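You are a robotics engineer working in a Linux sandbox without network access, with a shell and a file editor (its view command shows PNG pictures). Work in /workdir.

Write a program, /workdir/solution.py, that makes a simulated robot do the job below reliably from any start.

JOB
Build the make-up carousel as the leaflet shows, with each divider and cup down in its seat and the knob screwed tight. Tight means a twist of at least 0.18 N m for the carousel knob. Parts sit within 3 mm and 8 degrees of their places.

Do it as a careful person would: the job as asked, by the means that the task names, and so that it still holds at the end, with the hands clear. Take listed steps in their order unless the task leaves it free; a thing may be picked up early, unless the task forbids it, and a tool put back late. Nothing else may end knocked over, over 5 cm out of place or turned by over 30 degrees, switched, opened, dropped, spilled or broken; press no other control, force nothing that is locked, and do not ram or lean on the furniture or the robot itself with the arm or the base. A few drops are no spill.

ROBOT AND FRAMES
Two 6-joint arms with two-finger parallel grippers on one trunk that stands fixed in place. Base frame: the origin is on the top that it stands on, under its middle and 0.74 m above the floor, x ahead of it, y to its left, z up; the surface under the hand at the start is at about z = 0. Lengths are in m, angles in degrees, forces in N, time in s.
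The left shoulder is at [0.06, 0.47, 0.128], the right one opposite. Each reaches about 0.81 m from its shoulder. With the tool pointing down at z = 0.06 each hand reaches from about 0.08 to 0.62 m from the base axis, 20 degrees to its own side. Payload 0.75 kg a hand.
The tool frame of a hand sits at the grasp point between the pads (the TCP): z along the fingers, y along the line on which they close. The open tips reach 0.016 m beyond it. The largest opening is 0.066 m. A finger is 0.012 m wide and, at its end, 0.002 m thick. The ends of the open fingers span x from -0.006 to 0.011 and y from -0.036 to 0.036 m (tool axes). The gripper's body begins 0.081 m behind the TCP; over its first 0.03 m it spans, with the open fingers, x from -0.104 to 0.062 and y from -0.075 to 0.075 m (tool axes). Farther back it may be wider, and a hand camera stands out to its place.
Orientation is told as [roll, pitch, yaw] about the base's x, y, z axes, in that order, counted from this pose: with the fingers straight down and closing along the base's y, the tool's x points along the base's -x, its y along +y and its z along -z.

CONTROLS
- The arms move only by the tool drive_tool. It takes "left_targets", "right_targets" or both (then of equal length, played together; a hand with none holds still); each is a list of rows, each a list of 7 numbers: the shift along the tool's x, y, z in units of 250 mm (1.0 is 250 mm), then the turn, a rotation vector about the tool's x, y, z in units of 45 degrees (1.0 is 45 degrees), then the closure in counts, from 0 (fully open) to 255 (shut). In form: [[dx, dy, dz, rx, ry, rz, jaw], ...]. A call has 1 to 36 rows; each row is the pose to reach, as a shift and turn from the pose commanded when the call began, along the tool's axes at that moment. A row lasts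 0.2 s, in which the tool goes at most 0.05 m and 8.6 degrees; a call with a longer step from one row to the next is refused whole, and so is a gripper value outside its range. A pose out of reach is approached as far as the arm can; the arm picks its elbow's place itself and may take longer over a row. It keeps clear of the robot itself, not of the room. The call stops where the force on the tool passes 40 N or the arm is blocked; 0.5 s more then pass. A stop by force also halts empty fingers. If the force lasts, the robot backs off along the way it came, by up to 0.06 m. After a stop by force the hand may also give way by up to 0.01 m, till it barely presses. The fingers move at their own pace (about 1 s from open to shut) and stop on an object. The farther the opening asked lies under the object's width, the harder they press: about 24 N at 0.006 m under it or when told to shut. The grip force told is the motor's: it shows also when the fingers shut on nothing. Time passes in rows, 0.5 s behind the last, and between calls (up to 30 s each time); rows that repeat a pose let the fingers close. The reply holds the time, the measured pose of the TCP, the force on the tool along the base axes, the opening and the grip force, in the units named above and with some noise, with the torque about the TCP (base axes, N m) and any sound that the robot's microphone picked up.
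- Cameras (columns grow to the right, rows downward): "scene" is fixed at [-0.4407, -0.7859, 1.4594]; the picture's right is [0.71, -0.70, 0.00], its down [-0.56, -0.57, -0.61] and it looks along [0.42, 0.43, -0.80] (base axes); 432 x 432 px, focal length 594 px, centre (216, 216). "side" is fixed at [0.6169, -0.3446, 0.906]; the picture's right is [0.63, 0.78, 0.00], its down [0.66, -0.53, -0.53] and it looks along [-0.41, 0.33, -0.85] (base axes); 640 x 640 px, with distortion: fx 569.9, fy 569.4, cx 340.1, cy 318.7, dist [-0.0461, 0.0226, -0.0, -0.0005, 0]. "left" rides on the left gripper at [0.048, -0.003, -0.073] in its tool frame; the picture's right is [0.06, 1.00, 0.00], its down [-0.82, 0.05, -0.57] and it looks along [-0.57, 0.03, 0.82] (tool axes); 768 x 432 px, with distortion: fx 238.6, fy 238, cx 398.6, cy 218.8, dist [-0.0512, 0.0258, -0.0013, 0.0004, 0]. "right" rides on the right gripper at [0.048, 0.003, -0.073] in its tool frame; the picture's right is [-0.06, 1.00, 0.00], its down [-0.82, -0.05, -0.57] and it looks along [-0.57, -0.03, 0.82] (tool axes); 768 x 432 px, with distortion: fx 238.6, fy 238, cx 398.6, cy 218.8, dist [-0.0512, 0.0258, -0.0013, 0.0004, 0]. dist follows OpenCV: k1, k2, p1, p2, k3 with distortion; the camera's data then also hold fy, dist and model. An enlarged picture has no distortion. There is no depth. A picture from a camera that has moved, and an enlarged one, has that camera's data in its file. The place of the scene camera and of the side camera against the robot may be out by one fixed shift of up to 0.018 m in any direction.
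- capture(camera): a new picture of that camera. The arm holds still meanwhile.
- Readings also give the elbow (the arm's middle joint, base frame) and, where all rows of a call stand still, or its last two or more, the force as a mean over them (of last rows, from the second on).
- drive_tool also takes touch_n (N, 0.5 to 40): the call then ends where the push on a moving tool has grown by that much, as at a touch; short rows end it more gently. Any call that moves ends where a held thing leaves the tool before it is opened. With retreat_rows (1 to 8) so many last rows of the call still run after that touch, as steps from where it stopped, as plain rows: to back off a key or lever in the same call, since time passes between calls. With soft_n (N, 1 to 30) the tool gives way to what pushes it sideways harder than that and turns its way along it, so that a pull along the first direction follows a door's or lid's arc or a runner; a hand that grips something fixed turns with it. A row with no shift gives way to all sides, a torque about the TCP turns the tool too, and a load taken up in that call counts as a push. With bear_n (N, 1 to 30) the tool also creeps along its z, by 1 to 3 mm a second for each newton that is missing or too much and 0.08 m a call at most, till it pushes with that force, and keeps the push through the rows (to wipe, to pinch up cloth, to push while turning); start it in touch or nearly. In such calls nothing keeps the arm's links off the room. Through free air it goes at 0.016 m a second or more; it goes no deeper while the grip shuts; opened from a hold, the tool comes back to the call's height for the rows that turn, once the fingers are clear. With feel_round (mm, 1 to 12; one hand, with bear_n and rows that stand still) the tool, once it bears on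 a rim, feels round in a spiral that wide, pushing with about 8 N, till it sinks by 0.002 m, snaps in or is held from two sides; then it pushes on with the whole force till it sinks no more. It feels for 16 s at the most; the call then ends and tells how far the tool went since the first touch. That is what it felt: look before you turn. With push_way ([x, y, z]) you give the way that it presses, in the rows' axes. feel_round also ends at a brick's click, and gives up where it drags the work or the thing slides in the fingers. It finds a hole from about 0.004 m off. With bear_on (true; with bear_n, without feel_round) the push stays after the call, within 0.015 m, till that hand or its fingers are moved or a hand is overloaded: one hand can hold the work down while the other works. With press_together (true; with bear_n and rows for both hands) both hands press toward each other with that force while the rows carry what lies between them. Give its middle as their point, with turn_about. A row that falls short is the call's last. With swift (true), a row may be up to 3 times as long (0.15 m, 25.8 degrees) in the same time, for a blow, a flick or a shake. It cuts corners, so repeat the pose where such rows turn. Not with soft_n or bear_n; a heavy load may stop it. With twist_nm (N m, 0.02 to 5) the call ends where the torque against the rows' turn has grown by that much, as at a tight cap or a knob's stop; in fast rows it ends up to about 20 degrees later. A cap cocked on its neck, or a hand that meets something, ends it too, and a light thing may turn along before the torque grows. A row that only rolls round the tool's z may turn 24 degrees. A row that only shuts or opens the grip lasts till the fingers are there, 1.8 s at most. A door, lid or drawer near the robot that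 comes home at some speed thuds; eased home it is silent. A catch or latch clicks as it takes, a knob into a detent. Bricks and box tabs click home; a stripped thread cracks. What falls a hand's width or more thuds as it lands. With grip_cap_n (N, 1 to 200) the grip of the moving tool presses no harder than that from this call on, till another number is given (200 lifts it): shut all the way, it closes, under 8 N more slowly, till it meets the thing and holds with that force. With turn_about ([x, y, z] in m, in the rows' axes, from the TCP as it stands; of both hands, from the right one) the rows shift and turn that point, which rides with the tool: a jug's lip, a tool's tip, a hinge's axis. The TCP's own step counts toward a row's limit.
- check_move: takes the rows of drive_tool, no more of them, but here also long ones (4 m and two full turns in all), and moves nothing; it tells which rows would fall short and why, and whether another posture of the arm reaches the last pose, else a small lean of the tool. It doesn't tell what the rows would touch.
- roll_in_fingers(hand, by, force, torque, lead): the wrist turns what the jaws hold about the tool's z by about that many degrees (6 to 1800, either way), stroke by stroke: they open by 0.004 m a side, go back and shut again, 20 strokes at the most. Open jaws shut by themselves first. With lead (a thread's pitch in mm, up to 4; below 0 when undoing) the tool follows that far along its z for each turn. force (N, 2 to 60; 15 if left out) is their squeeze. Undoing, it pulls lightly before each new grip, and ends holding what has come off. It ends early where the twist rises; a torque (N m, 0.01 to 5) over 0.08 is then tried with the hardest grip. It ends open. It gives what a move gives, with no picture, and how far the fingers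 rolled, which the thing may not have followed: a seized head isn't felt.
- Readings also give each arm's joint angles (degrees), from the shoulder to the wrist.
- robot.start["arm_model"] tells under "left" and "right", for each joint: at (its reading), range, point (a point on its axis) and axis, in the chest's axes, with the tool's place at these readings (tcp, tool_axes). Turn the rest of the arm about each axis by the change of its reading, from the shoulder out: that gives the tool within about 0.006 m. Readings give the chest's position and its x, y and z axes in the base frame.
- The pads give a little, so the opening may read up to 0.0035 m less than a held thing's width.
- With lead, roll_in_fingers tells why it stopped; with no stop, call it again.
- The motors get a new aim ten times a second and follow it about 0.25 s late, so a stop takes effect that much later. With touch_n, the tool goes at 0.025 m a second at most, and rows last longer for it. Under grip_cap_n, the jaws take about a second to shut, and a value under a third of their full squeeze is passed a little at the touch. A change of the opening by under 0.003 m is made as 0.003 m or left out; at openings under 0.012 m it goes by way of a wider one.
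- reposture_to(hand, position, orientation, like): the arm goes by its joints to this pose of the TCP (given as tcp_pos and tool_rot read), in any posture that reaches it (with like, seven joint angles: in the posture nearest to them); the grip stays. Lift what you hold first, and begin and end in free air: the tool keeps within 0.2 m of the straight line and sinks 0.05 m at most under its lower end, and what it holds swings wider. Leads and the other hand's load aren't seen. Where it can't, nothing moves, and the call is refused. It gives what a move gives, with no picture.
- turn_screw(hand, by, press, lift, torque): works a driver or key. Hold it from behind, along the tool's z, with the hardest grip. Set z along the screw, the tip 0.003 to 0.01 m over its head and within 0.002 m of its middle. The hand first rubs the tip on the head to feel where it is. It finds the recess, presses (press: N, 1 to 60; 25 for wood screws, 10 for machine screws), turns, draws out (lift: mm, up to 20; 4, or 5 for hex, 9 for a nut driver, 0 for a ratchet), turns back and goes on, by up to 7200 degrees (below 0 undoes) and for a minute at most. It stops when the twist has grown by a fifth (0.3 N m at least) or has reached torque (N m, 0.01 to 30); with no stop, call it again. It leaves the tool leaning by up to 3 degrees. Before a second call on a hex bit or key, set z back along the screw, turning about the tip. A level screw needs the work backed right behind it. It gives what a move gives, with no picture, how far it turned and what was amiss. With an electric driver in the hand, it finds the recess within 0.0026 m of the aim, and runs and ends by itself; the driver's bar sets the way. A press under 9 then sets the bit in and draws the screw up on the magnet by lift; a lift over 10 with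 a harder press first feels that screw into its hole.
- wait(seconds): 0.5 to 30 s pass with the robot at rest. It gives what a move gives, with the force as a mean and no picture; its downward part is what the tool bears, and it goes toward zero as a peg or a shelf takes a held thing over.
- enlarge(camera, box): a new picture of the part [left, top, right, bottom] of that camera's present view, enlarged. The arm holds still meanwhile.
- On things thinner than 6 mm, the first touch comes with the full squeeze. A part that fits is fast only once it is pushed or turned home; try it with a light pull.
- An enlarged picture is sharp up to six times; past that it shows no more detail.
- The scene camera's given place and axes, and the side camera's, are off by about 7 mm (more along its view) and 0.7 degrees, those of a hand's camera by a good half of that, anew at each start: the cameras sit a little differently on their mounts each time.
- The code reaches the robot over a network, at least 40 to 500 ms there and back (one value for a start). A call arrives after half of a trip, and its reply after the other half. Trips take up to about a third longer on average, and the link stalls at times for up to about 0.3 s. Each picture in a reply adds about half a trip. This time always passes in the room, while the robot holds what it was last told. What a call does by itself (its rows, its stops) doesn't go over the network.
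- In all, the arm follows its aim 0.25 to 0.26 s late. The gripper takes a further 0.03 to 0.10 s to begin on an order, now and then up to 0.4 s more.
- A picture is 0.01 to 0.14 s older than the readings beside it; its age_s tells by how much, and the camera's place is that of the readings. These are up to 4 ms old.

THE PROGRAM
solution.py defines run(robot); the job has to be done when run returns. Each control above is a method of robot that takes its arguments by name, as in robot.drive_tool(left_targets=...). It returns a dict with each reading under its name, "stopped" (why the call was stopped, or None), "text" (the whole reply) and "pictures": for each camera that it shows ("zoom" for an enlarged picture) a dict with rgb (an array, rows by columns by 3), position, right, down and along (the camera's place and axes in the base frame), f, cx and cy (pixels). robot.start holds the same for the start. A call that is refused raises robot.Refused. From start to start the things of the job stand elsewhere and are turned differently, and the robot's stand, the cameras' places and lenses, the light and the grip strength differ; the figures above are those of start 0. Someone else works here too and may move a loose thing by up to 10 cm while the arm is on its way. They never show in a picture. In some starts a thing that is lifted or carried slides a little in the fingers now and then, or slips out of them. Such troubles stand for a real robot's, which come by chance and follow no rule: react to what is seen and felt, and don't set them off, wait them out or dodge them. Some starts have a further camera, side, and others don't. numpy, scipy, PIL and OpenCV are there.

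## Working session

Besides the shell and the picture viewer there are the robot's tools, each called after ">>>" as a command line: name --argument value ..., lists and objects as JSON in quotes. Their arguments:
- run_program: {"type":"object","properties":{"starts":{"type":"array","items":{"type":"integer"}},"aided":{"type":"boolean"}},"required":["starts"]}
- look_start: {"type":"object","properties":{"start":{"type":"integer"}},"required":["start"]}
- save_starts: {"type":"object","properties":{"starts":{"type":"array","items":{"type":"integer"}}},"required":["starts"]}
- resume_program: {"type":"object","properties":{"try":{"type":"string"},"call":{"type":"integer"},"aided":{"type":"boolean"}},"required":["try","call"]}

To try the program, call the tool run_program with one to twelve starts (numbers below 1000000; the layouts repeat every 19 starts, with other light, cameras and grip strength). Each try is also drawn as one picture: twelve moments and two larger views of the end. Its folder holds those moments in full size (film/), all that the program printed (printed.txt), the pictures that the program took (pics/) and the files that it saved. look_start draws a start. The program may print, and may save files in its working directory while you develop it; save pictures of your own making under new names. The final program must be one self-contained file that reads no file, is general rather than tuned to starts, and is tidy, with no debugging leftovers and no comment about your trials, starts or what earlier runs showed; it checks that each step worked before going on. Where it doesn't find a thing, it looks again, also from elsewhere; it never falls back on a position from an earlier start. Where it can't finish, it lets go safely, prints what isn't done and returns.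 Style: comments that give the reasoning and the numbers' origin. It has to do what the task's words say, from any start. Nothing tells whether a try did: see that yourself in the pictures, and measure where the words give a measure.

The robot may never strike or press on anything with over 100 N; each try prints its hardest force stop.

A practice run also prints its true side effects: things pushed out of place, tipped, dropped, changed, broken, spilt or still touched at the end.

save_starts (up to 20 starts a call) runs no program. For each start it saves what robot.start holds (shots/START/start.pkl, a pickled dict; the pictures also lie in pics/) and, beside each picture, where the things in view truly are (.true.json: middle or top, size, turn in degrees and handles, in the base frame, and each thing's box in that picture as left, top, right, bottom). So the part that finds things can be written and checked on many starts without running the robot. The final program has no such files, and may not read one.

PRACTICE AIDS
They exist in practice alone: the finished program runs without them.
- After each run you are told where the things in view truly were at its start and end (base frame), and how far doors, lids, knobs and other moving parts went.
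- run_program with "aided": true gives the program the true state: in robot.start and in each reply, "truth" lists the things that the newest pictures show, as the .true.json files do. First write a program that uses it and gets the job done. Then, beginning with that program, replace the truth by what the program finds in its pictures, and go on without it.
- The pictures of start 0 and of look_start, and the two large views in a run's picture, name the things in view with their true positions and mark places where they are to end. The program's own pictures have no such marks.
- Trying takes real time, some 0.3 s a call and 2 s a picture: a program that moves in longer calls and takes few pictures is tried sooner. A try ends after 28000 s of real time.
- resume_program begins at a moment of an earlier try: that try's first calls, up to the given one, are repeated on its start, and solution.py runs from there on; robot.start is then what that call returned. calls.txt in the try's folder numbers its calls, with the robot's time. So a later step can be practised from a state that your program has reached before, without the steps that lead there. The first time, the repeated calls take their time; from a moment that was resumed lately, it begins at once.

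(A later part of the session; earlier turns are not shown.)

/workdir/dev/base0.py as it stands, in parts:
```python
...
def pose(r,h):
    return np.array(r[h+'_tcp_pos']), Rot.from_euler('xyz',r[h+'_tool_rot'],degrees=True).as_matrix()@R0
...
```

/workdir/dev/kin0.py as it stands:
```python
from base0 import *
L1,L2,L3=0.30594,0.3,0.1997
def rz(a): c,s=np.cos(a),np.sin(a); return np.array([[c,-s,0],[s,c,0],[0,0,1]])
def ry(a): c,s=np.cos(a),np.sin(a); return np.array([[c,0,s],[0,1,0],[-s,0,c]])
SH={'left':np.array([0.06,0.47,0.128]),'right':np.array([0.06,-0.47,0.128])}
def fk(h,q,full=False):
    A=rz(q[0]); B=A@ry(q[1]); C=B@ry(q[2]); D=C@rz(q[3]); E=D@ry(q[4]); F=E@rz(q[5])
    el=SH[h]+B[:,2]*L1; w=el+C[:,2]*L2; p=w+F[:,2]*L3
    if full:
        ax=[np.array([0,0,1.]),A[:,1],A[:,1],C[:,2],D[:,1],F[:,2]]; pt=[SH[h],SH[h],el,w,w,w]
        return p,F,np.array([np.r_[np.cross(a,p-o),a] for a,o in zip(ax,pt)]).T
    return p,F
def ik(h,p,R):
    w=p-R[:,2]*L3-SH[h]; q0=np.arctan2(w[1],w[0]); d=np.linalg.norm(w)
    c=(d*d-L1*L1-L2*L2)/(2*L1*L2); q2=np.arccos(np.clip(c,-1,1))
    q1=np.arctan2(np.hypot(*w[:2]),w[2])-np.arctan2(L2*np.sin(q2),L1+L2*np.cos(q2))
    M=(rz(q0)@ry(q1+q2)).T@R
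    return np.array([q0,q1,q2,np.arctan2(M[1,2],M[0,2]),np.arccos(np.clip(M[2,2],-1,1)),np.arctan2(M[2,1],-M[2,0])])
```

View /workdir/pics/o.png

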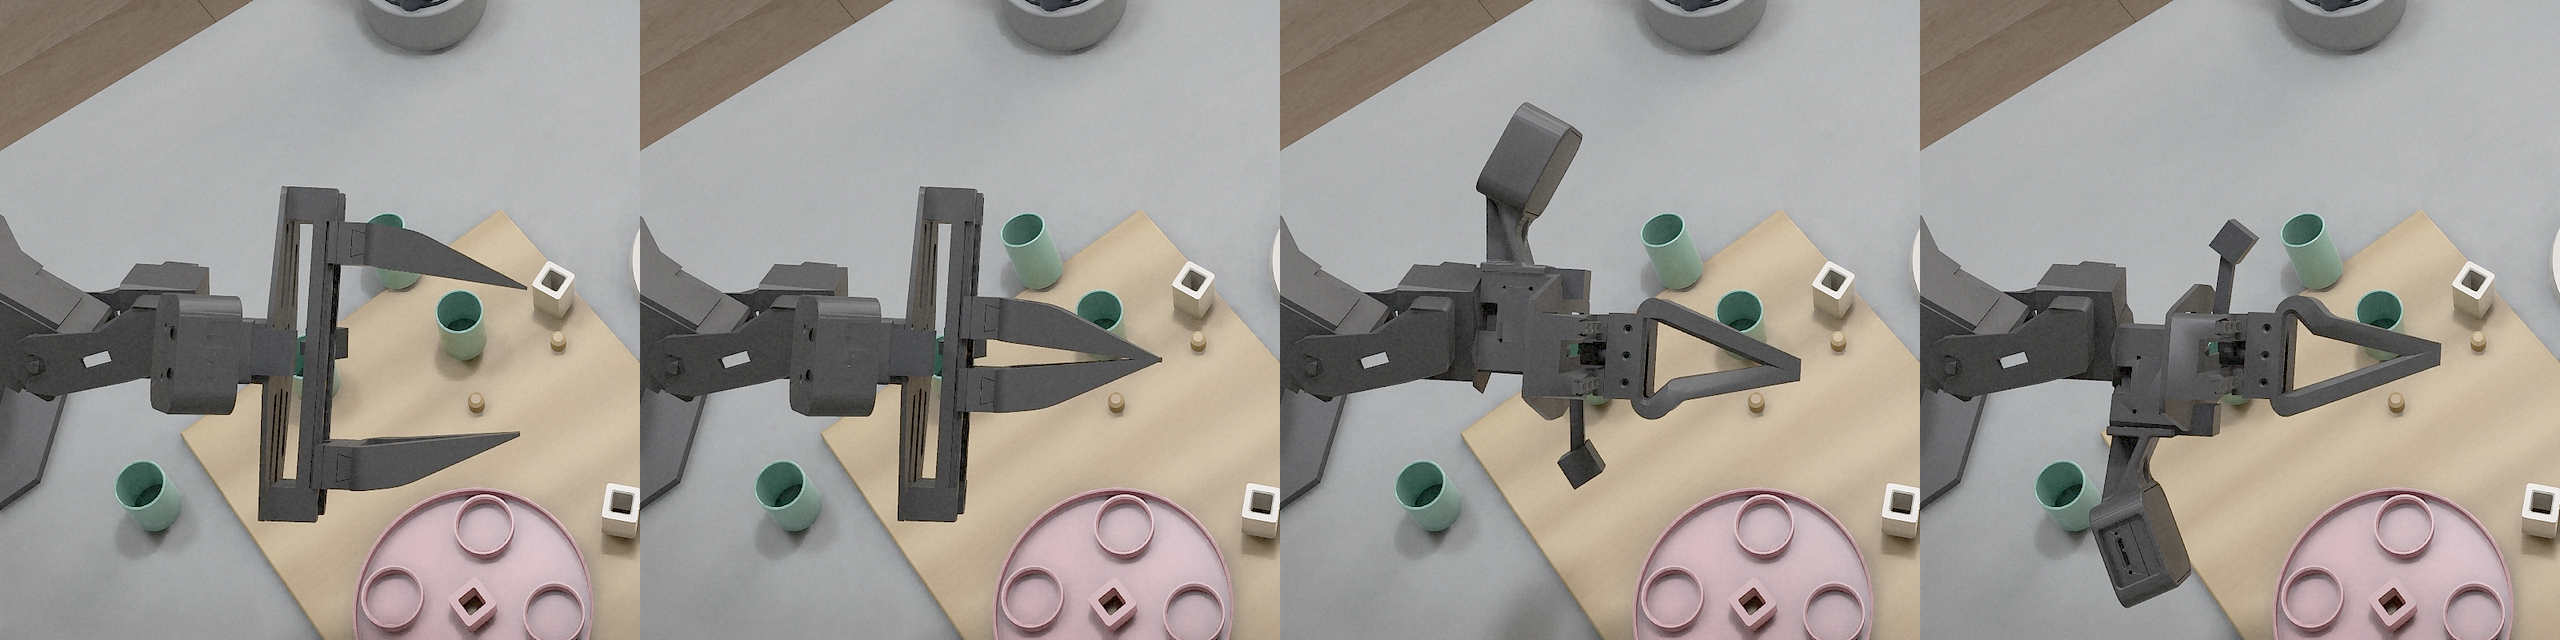

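```bash
cd /workdir; sed -n 1,12p runs/008_start0/calls.txt | cut -c1-420; cat > dev/t7.py <<'E'
from fit0 import *
np.set_printoptions(precision=2,suppress=True,linewidth=200,floatmode='fixed')
L=pickle.load(open('../runs/008_start0/log.pkl','rb'))
for goal,q0,off,q,t,n,rel,hold,F,M in L[26:52]:
    J=fk('right',q,True)[2]; tau=J.T@np.r_[F,M]
    e=goal+off-q
    print('d',np.degrees(goal-q0)[:5],'cmd-q',np.degrees(e),'tau',tau, 'cart',(J@e)[:3]*1e3)
E
cd dev; python3 t7.py; python3 - <<'E'
import pickle
d=pickle.load(open('/workdir/runs/005_start0/hyst.pkl','rb'))
print(type(d),len(d)); print(d[0] if isinstance(d,(list,tuple)) and len(str(d[0]))<1500 else str(d)[:1200])
E
```

```text
1 5.0 s drive_tool
2 7.4 s drive_tool
3 14.4 s drive_tool
4 16.3 s drive_tool
5 18.1 s drive_tool
6 20.1 s drive_tool
7 21.9 s drive_tool
8 23.9 s drive_tool
9 25.6 s drive_tool
10 27.5 s drive_tool
11 29.3 s drive_tool
12 31.1 s drive_tool
d [ -5.96 -13.67   5.86  -6.39  34.93] cmd-q [-0.05 -0.68  0.06 -0.23  0.48  0.06] tau [ 0.03 -0.32 -0.55  0.09 -0.29  0.02] cart [-1.09 -3.35  4.35]
d [  6.26  14.18  -9.84   5.65 -30.84] cmd-q [-0.05  0.46 -0.56  0.31 -0.03 -0.61] tau [-0.33  0.34  1.98 -0.17  1.62  0.03] cart [ 0.86  2.34 -0.54]
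d [-0.04 -0.10  0.02  0.05  0.19] cmd-q [-0.14 -0.95 -0.01  0.27 -0.17 -0.33] tau [ 0.58  0.18 -1.24  0.17 -1.04 -0.03] cart [ 0.04 -1.07  9.64]
d [ 0.01 -0.11  0.04 -0.02 -0.45] cmd-q [-0.07 -0.96  0.05  0.06 -0.34  0.15] tau [ 0.18  1.30  0.49  0.08 -0.01  0.02] cart [ 0.14 -0.80  9.54]
d [ 0.01 -0.06 -0.02 -0.01 -0.23] cmd-q [-0.07 -0.93 -0.45  0.03 -0.14  0.16] tau [ 0.42  1.52  1.16  0.02  0.45 -0.06] cart [ 0.68 -0.12 12.39]
d [-0.00 -0.05  1.98  0.05 -1.82] cmd-q [-0.11 -1.04  1.09  0.31 -0.69 -0.43] tau [ 0.34 -1.31 -2.98  0.23 -1.81  0.03] cart [-1.14 -2.38  3.87]
d [-0.02 -0.10  1.98  0.09 -1.46] cmd-q [-0.12 -1.01  0.63  0.35 -0.34 -0.38] tau [-0.14 -0.84 -3.07  0.02 -2.07 -0.05] cart [-0.97 -1.99  6.21]
d [-0.00 -0.05  0.87  0.13 -0.79] cmd-q [-0.12 -0.98  0.65  0.50 -0.26 -0.45] tau [ 0.08 -0.65 -2.94  0.12 -2.00  0.02] cart [-1.53 -1.96  5.65]
d [-0.02  0.04  0.90  0.24 -0.79] cmd-q [-0.07  0.30  0.87 -0.01 -0.69  0.07] tau [ 0.19 -1.34 -1.33  0.10 -0.49  0.01] cart [ 0.52 -0.72 -7.72]
d [ 0.06 -0.09  1.09 -0.38 -1.29] cmd-q [ 0.01 -1.10  0.90  0.34 -0.77 -0.14] tau [-0.24  0.06 -2.33 -0.03 -1.77 -0.04] cart [-1.82 -1.06  5.95]
d [ 0.05  0.03  1.78  0.49 -2.04] cmd-q [ 0.09  0.28  0.77  0.24 -0.36 -0.21] tau [ 0.94 -1.55 -1.48  0.23 -0.42 -0.05] cart [-1.99 -0.42 -7.29]
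d [ 0.09  0.21  1.49  0.22 -1.46] cmd-q [ 0.08  0.28  0.61  0.41 -0.32  0.05] tau [-0.21 -1.58 -1.33 -0.05 -0.31 -0.00] cart [-2.19  0.01 -6.21]
d [ 0.09  0.49  2.69  0.51 -3.32] cmd-q [-0.00  0.22  0.51  0.60 -0.25 -0.35] tau [-0.15 -2.19 -1.93 -0.03 -0.60 -0.01] cart [-1.93 -0.22 -5.04]
d [-0.05  0.75  2.37  0.62 -3.24] cmd-q [-0.09  0.36  0.69  0.54 -0.71 -0.21] tau [-0.23 -1.40 -1.12 -0.05 -0.24 -0.03] cart [-0.64 -0.41 -6.85]
d [ 0.02  1.16  2.35  0.45 -3.68] cmd-q [-0.06  0.49  0.46  0.68 -0.59 -0.49] tau [-0.32 -1.74 -1.72 -0.06 -0.54 -0.03] cart [-0.99  0.19 -6.60]
d [-0.05 -0.91 -2.43 -0.25  3.23] cmd-q [-0.25 -1.25 -0.63  0.51  0.24 -0.47] tau [-0.14  2.71  1.39 -0.19  0.05 -0.06] cart [ 1.95  1.31 16.21]
d [-0.15 -1.05 -2.61 -0.04  3.60] cmd-q [-0.21 -0.98 -0.99  0.24  0.42 -0.23] tau [0.40 2.69 1.66 0.14 0.16 0.10] cart [ 2.31  1.44 15.70]
d [-0.11 -0.91 -8.28 -0.84  9.20] cmd-q [-0.01 -1.38 -0.53 -0.36  0.26  0.37] tau [ 0.10  2.57  1.55 -0.01  0.12  0.02] cart [ 0.55 -1.29 16.51]
d [ 0.05 -0.20  0.13 -0.69  0.02] cmd-q [ 0.03 -1.13  0.04 -0.00  0.17  0.13] tau [-0.52 -0.36 -3.23  0.03 -2.35  0.03] cart [-1.36 -1.56 10.48]
d [-0.06  0.23 -0.67  0.11  0.16] cmd-q [-0.10  0.45 -0.63  0.48  0.09 -0.03] tau [-0.13  1.31  3.32 -0.24  2.08 -0.00] cart [ 0.77  2.25 -0.09]
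d [ 0.04  0.22 -0.27 -0.18 -0.09] cmd-q [-0.02  0.46 -0.64  0.03 -0.07  0.14] tau [-0.11  0.18  1.54 -0.04  1.27 -0.01] cart [ 1.54  2.36 -0.02]
d [ 0.21 -0.21  0.36 -0.04  0.35] cmd-q [ 0.17 -1.20  0.09  0.06  0.45  0.16] tau [ 0.13 -0.27 -3.29  0.19 -2.65  0.01] cart [-3.35 -1.78 10.44]
d [ 0.12 -0.21  0.15  0.09  0.19] cmd-q [ 0.07 -1.34  0.40  0.44 -0.30 -0.12] tau [-0.49  0.32 -2.47 -0.13 -2.17 -0.01] cart [-2.73 -0.76 10.95]
d [ 0.01 -0.45  0.72 -0.10 -0.81] cmd-q [ 0.08 -1.30  0.56 -0.06 -0.53  0.00] tau [-0.43 -0.56 -3.38  0.07 -2.37  0.06] cart [-1.32 -1.34  9.67]
d [-0.12  1.20 -1.64 -0.06  0.44] cmd-q [-0.22  0.97 -1.59  0.19  0.74 -0.37] tau [0.23 0.54 2.80 0.08 1.92 0.08] cart [3.29 2.78 0.21]
d [-0.02 -0.39  0.48  0.18  0.26] cmd-q [-0.12 -1.20  0.23  0.49  0.04 -0.06] tau [ 0.01 -0.12 -2.99  0.05 -2.45 -0.02] cart [-1.48 -1.82 10.16]
<class 'list'> 96
[(0, array([-5.17699737e-01,  3.59998963e-03,  1.74462024e+00, -7.93918508e-04,
        9.57040708e-01,  1.84908157e-03]), {'stopped': None, 'text': "time: 5.1\nleft_tcp_pos: [0.389, 0.2792, 0.203]\nleft_tool_rot: [-0.3, -25.3, -30.0]\nleft_force: [0.1, -1.1, 2.3]\nleft_moment: [0.12, 0.09, 0.0]\nleft_finger_gap: 0.0661\nleft_gripper_force: 0.1\nleft_joint angles: [29.9, -11.4, 0.0, 111.0, 0.4, 55.1, -0.4]\nleft_elbow: [0.0589, 0.4699, 0.434]\nright_tcp_pos: [0.3292, -0.1267, 0.213]\nright_tool_rot: [-0.8, 0.5, 0.4]\nright_force: [-1.1, -0.1, -0.9]\nright_moment: [0.15, -0.06, 0.0]\nright_finger_gap: 0.0661\nright_gripper_force: 0.1\nright_joint angles: [52.0, 16.0, 0.0, 71.6, -0.1, 93.4, 51.6]\nright_elbow: [0.1458, -0.36, 0.4]\nleft joints allow a turn about the tool's z of: [170.0, -170.0]\nchest position: [-0.0001, 0.0001, 0.128]\nchest axes: [[1.0, 0.0, 0.0], [0.0, 1.0, 0.0], [0.0, 0.0, 1.0]]", 'time': 5.1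, 'left_tcp_pos': [0.389, 0.2792, 0.203], 'left_tool_rot': [-0.3, -25.3, -30.0], 'left_force': [0.1, -1.1, 2.3], 'left_moment': [0.12, 0.09, 0.0], 'left_finger_gap': 0.0661, 'left_gripper_force': 0.1, 'left_joint angles': [29.9, -11.4, 0.0, 111.0, 0.4, 55.1, -0.4], 'left_elbo
```

```bash
cd /workdir; cat > solution.py <<'E'
import sys; sys.path.insert(0,'/workdir/dev')
from fit0 import *
np.set_printoptions(precision=1,suppress=True,linewidth=250,floatmode='fixed')
def run(robot):
    a=Arm(robot,'right'); c=np.array([.33,-.1,.2]); R=Rz(60)@Ry(-28)@R0
    a.go(c,R); out={}
    def e():
        p,Rm=pose(a.r,'right'); return np.r_[Rz(60).T@(p-a.cp)*1e3,np.degrees(ik('right',p,Rm)-ik('right',a.cp,a.cR))*10]
    def mv(v,n=1):
        v=np.array(v,float); a.r=robot.drive_tool(right_targets=[[*map(float,v*min(k,n)/n),0,0,0,0] for k in range(1,n+1)]); a.cp=a.cp+a.cR@v*.25; return e()
    out['zero']=[mv([0,0,0]) for i in range(14)]
    out['z round']=[(mv([0,0,-.1]),mv([0,0,.1]))[1] for i in range(14)]
    out['z slow']=[(mv([0,0,-.1]),mv([0,0,.1],8))[1] for i in range(14)]
    out['stair']=[mv([0,0,.004]) for i in range(24)]
    out['stair y']=[mv([0,.004,0]) for i in range(24)]
    out['tiny']=[mv([0,.0004,0]) for i in range(24)]
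    for k,v in out.items(): print(k); print(np.array(v).T[[0,1,2,3,4,5,7]])
E
```

```text
(no output)
```

>>> run_program --starts '[0]'

```text
start 0: the program ran to its end; ended at 197 s after 143 calls; force stops 0; side effects: none; picture: runs/009_start0/film.png
truly, at the start (base frame, m): carousel foot middle [0.33, 0.024, 0.026], turned -95.0 degrees; glide ring middle [0.259, 0.141, 0.011], turned -18.0 degrees; turntable tray middle [0.391, 0.27, 0.079], turned -87.0 degrees; carousel divider middle [0.231, 0.373, 0.035], turned 3.0 degrees; carousel divider middle [0.233, 0.324, 0.035], turned 3.0 degrees; carousel divider middle [0.235, 0.274, 0.035], turned 3.0 degrees; carousel divider middle [0.238, 0.224, 0.035], turned 3.0 degrees; carousel sleeve middle [0.275, -0.087, 0.023], turned -70.0 degrees; cup tray middle [0.408, -0.257, 0.016], turned -90.0 degrees; brush cup middle [0.181, -0.156, 0.027], turned 139.0 degrees; brush cup middle [0.258, -0.153, 0.029], turned -70.0 degrees; brush cup middle [0.221, -0.249, 0.029], turned 169.0 degrees; brush cup middle [0.225, -0.377, 0.023], turned 96.0 degrees; carousel sleeve middle [0.422, -0.15, 0.023], turned 131.0 degrees; ring dish middle [0.471, -0.064, 0.013], turned -179.0 degrees; carousel knob middle [0.482, 0.049, 0.016], turned 162.0 degrees
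truly, at the end (base frame, m): carousel foot middle [0.33, 0.024, 0.026], turned -95.0 degrees; glide ring middle [0.259, 0.141, 0.011], turned -18.0 degrees; turntable tray middle [0.391, 0.27, 0.079], turned -87.0 degrees; carousel divider middle [0.231, 0.373, 0.035], turned 3.0 degrees; carousel divider middle [0.233, 0.324, 0.035], turned 3.0 degrees; carousel divider middle [0.235, 0.274, 0.035], turned 3.0 degrees; carousel divider middle [0.238, 0.224, 0.035], turned 3.0 degrees; carousel sleeve middle [0.275, -0.087, 0.023], turned -70.0 degrees; cup tray middle [0.408, -0.257, 0.016], turned -90.0 degrees; brush cup middle [0.181, -0.156, 0.027], turned 139.0 degrees; brush cup middle [0.258, -0.153, 0.029], turned -70.0 degrees; brush cup middle [0.221, -0.249, 0.029], turned 169.0 degrees; brush cup middle [0.225, -0.377, 0.023], turned 96.0 degrees; carousel sleeve middle [0.422, -0.15, 0.023], turned 131.0 degrees; ring dish middle [0.471, -0.064, 0.013], turned -179.0 degrees; carousel knob middle [0.482, 0.049, 0.016], turned 162.0 degrees
.6 -1.6 -1.1 -1.7 -1.4]
 [-0.4 -0.8  0.1 -0.3 -0.3 -0.3 -0.4 -0.3 -0.3 -0.2 -0.3 -0.4 -0.4 -0.3 -0.4 -0.2 -0.3 -0.4 -0.6 -0.1 -0.4 -0.3 -0.6 -0.7]
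 [ 5.9  6.1  6.4  4.8  4.9  4.7  4.9  4.6  4.8  4.5  5.0  4.5  4.9  4.7  5.1  4.9  5.3  6.2  6.2  5.8  5.4  5.3  5.4  4.1]
 [-0.6 -0.7  0.3 -0.7 -0.7 -0.3 -0.5 -0.7 -0.6 -0.5 -0.6 -0.7 -0.9 -0.6 -0.8 -0.5 -0.6 -0.9 -1.1 -0.2 -0.7 -0.5 -0.7 -1.3]
 [-5.6 -6.2 -7.2 -5.3 -5.7 -5.5 -5.5 -5.2 -5.2 -5.2 -5.8 -5.5 -5.8 -5.3 -5.6 -5.7 -6.3 -7.6 -8.0 -7.2 -7.1 -6.1 -7.2 -5.5]
 [-2.5 -2.2 -1.6 -0.8 -0.8 -1.0 -1.0 -1.1 -1.3 -1.1 -0.9 -0.6 -0.6 -1.2 -1.3 -1.1 -0.7 -0.9 -0.3 -0.9 -0.4 -1.3 -0.1 -0.0]
 [ 2.1  2.2  2.7  0.2  1.6  2.4  1.4  2.3  1.5  2.2  1.7  2.1  1.4  2.4  2.0  2.8  2.1  3.5  3.3  3.9  3.3  3.3  3.1  2.5]]
stair y
[[-1.3 -0.9 -0.9 -0.7 -0.8 -0.6 -0.6 -0.3 -0.6 -0.4 -0.3 -0.3 -0.3 -0.2 -0.4 -0.4 -0.3 -0.3 -0.2 -0.1  0.3  0.2  0.1  0.0]
 [-1.3 -0.6 -1.0  0.1 -0.8 -0.2 -1.2 -0.2 -0.3 -0.5 -1.0 -1.5 -1.8 -1.2 -1.1 -1.8 -2.4 -0.4 -1.0 -1.4 -0.3 -0.4 -0.4 -0.5]
 [ 3.9  3.8  3.6  3.5  3.2  3.1  2.8  2.5  2.4  2.0  1.9  1.9  1.6  1.4  1.5  1.3  1.3  1.0  1.0  0.9  0.9  0.5  0.5  0.3]
 [-2.2 -1.3 -1.9  0.1 -1.2 -0.2 -2.0 -0.4 -0.6 -0.9 -1.6 -2.3 -2.9 -2.0 -1.7 -2.6 -3.6 -0.7 -1.5 -2.2 -0.5 -0.6 -0.4 -0.5]
 [-5.1 -4.5 -4.3 -4.3 -4.1 -3.8 -3.4 -2.5 -3.0 -2.4 -1.7 -1.5 -1.4 -1.2 -1.6 -1.5 -0.7 -0.8 -0.7 -0.8 -0.2  0.1 -0.1 -0.1]
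 [-0.1 -0.7 -0.6 -0.4 -0.1 -0.3 -0.2 -1.0 -0.2 -0.2 -1.3 -1.5 -1.1 -0.9 -0.6 -0.2 -1.6 -0.9 -1.1 -0.4 -1.2 -1.1 -0.9 -0.5]
 [ 2.3  2.3  2.0  1.6  1.2  1.0  0.7  1.6  1.3  0.7  2.0  2.1  1.6  1.2  1.3  0.9  2.5  1.7  1.8  0.3  0.4  1.0  0.9  0.5]]
tiny
[[-0.1 -0.3 -0.3 -0.4 -0.5 -0.5 -0.6 -0.6 -0.5 -0.5 -0.5 -0.5 -0.6 -0.6 -0.6 -0.5 -0.5 -0.5 -0.4 -0.4 -0.4 -0.4 -0.4 -0.5]
 [-0.6 -0.6 -0.7 -0.8 -0.9 -1.0 -0.6 -0.7 -0.6 -0.7 -0.7 -0.8 -0.8 -0.9 -1.0 -1.0 -1.1 -1.0 -0.6 -0.7 -0.8 -0.9 -0.9 -0.5]
 [ 0.1 -0.1 -0.2 -0.4 -0.6 -0.7 -0.8 -0.7 -0.5 -0.5 -0.6 -0.6 -0.6 -0.5 -0.5 -0.5 -0.5 -0.6 -0.7 -0.7 -0.6 -0.7 -0.7 -0.8]
 [-0.7 -1.0 -1.0 -1.2 -1.4 -1.5 -0.7 -0.9 -0.6 -0.8 -1.0 -1.2 -1.2 -1.4 -1.5 -1.6 -1.7 -1.3 -0.6 -1.0 -1.2 -1.3 -1.3 -0.8]
 [-0.2  0.1  0.1  0.0 -0.1 -0.1 -0.1 -0.2 -0.2 -0.1 -0.2 -0.2 -0.2 -0.3 -0.3 -0.1 -0.1 -0.1  0.1  0.2  0.1  0.2  0.1  0.1]
 [ 0.1 -0.3 -0.0  0.5  1.0  1.2  1.5  1.3  0.9  0.9  1.1  1.1  1.2  1.0  1.0  0.8  0.8  1.0  0.9  0.8  0.7  0.8  0.9  1.2]
 [ 0.1  1.2  1.0  0.6  0.1 -0.0 -0.3 -0.1  0.3  0.3  0.1  0.1  0.1  0.3  0.3  0.4  0.4  0.1 -0.0  0.0  0.2  0.0  0.0 -0.2]]
```

```bash
cd /workdir; head -32 runs/009_start0/printed.txt
```

```text
zero
[[ 1.8  1.6  1.5  1.4  1.3  1.1  1.0  0.9  0.8  0.8  0.7  0.7  0.6  0.6]
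 [ 0.7  0.6  0.6  0.6  0.6  0.7  0.7  0.6  0.6  0.7  0.6  0.6  0.6  0.6]
 [-6.3 -6.3 -6.3 -6.3 -6.2 -6.3 -6.2 -6.1 -6.1 -6.0 -5.9 -5.8 -5.8 -5.7]
 [ 2.8  2.6  2.6  2.5  2.6  2.5  2.8  2.7  2.6  2.7  2.1  2.1  1.9  1.9]
 [ 9.1  8.8  8.6  8.4  8.1  7.4  7.1  6.9  6.8  6.6  6.5  6.5  5.8  5.8]
 [-1.6 -1.3 -0.9 -0.8 -0.6  0.8  1.1  1.1  1.3  1.3  1.2  1.0  2.2  2.0]
 [-0.0 -0.1 -0.2 -0.2 -0.1 -1.7 -1.7 -1.6 -1.6 -1.5 -1.1 -0.9 -2.3 -2.2]]
z round
[[-3.3 -1.4 -0.8 -1.1 -1.4 -2.4 -2.1 -0.5  0.7 -0.0 -1.0  0.3  0.0  1.2]
 [-0.2  0.4  0.7 -0.1 -1.8 -1.2  0.3  0.7  0.8  0.2 -1.9 -1.2 -0.7  1.6]
 [ 5.4  7.4  7.2  6.9  5.3  5.9  4.6  5.7  6.4  6.5  7.6  5.6  4.7  5.9]
 [-0.2  0.7  0.9  0.2 -2.1 -1.3  0.4  0.8  1.6  0.4 -2.4 -1.3 -0.6  2.4]
 [-8.2 -8.0 -6.8 -6.3 -6.4 -8.7 -6.5 -4.9 -3.4 -3.6 -6.9 -4.0 -4.4 -3.0]
 [-0.1 -2.6 -3.6 -4.4 -0.8  0.9 -0.3 -3.7 -6.6 -7.2 -4.3 -4.0 -1.8 -5.9]
 [ 7.0  4.3  4.4  6.4  2.0  2.6  4.6  4.6  4.7  7.7  5.1  1.9  0.0  2.7]]
z slow
[[ 0.7 -0.2 -1.3 -1.7 -1.3 -1.2 -1.4 -0.8 -0.7 -0.4 -0.1 -0.8 -1.3 -1.2]
 [ 0.2 -0.8 -0.8 -0.7  0.7  0.6 -2.2 -0.8 -0.3  0.1 -0.6 -1.5 -1.1 -0.3]
 [ 5.5  5.3  5.5  4.1  5.6  5.1  4.6  5.4  5.2  5.3  4.7  5.2  6.7  5.5]
 [ 0.6 -0.6 -0.7 -1.1  0.7  0.8 -2.7 -1.0 -0.1  0.2 -0.9 -2.1 -1.9 -0.4]
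 [-3.0 -5.0 -6.6 -5.7 -7.4 -7.1 -6.2 -6.1 -5.9 -5.5 -4.6 -5.8 -7.3 -6.0]
 [-5.3 -2.1 -1.0  0.1  0.2  0.8  0.3 -1.0 -0.9 -1.5 -1.5 -1.0 -2.1 -2.0]
 [ 3.2  1.0  2.3  2.6  1.1  0.2  0.7  1.0  0.6  0.9  0.1  0.8  3.4  3.9]]
stair
[[-0.4 -0.7 -1.1 -0.4 -0.9 -1.1 -0.8 -0.9 -0.6 -0.9 -0.8 -1.0 -0.9 -0.9 -0.7 -1.0 -1.0 -1.5 -1.8 -1.6 -1.6 -1.1 -1.7 -1.4]
 [-0.4 -0.8  0.1 -0.3 -0.3 -0.3 -0.4 -0.3 -0.3 -0.2 -0.3 -0.4 -0.4 -0.3 -0.4 -0.2 -0.3 -0.4 -0.6 -0.1 -0.4 -0.3 -0.6 -0.7]
 [ 5.9  6.1  6.4  4.8  4.9  4.7  4.9  4.6  4.8  4.5  5.0  4.5  4.9  4.7  5.1  4.9  5.3  6.2  6.2  5.8  5.4  5.3  5.4  4.1]
 [-0.6 -0.7  0.3 -0.7 -0.7 -0.3 -0.5 -0.7 -0.6 -0.5 -0.6 -0.7 -0.9 -0.6 -0.8 -0.5 -0.6 -0.9 -1.1 -0.2 -0.7 -0.5 -0.7 -1.3]
 [-5.6 -6.2 -7.2 -5.3 -5.7 -5.5 -5.5 -5.2 -5.2 -5.2 -5.8 -5.5 -5.8 -5.3 -5.6 -5.7 -6.3 -7.6 -8.0 -7.2 -7.1 -6.1 -7.2 -5.5]
 [-2.5 -2.2 -1.6 -0.8 -0.8 -1.0 -1.0 -1.1 -1.3 -1.1 -0.9 -0.6 -0.6 -1.2 -1.3 -1.1 -0.7 -0.9 -0.3 -0.9 -0.4 -1.3 -0.1 -0.0]
 [ 2.1  2.2  2.7  0.2  1.6  2.4  1.4  2.3  1.5  2.2  1.7  2.1  1.4  2.4  2.0  2.8  2.1  3.5  3.3  3.9  3.3  3.3  3.1  2.5]]
```

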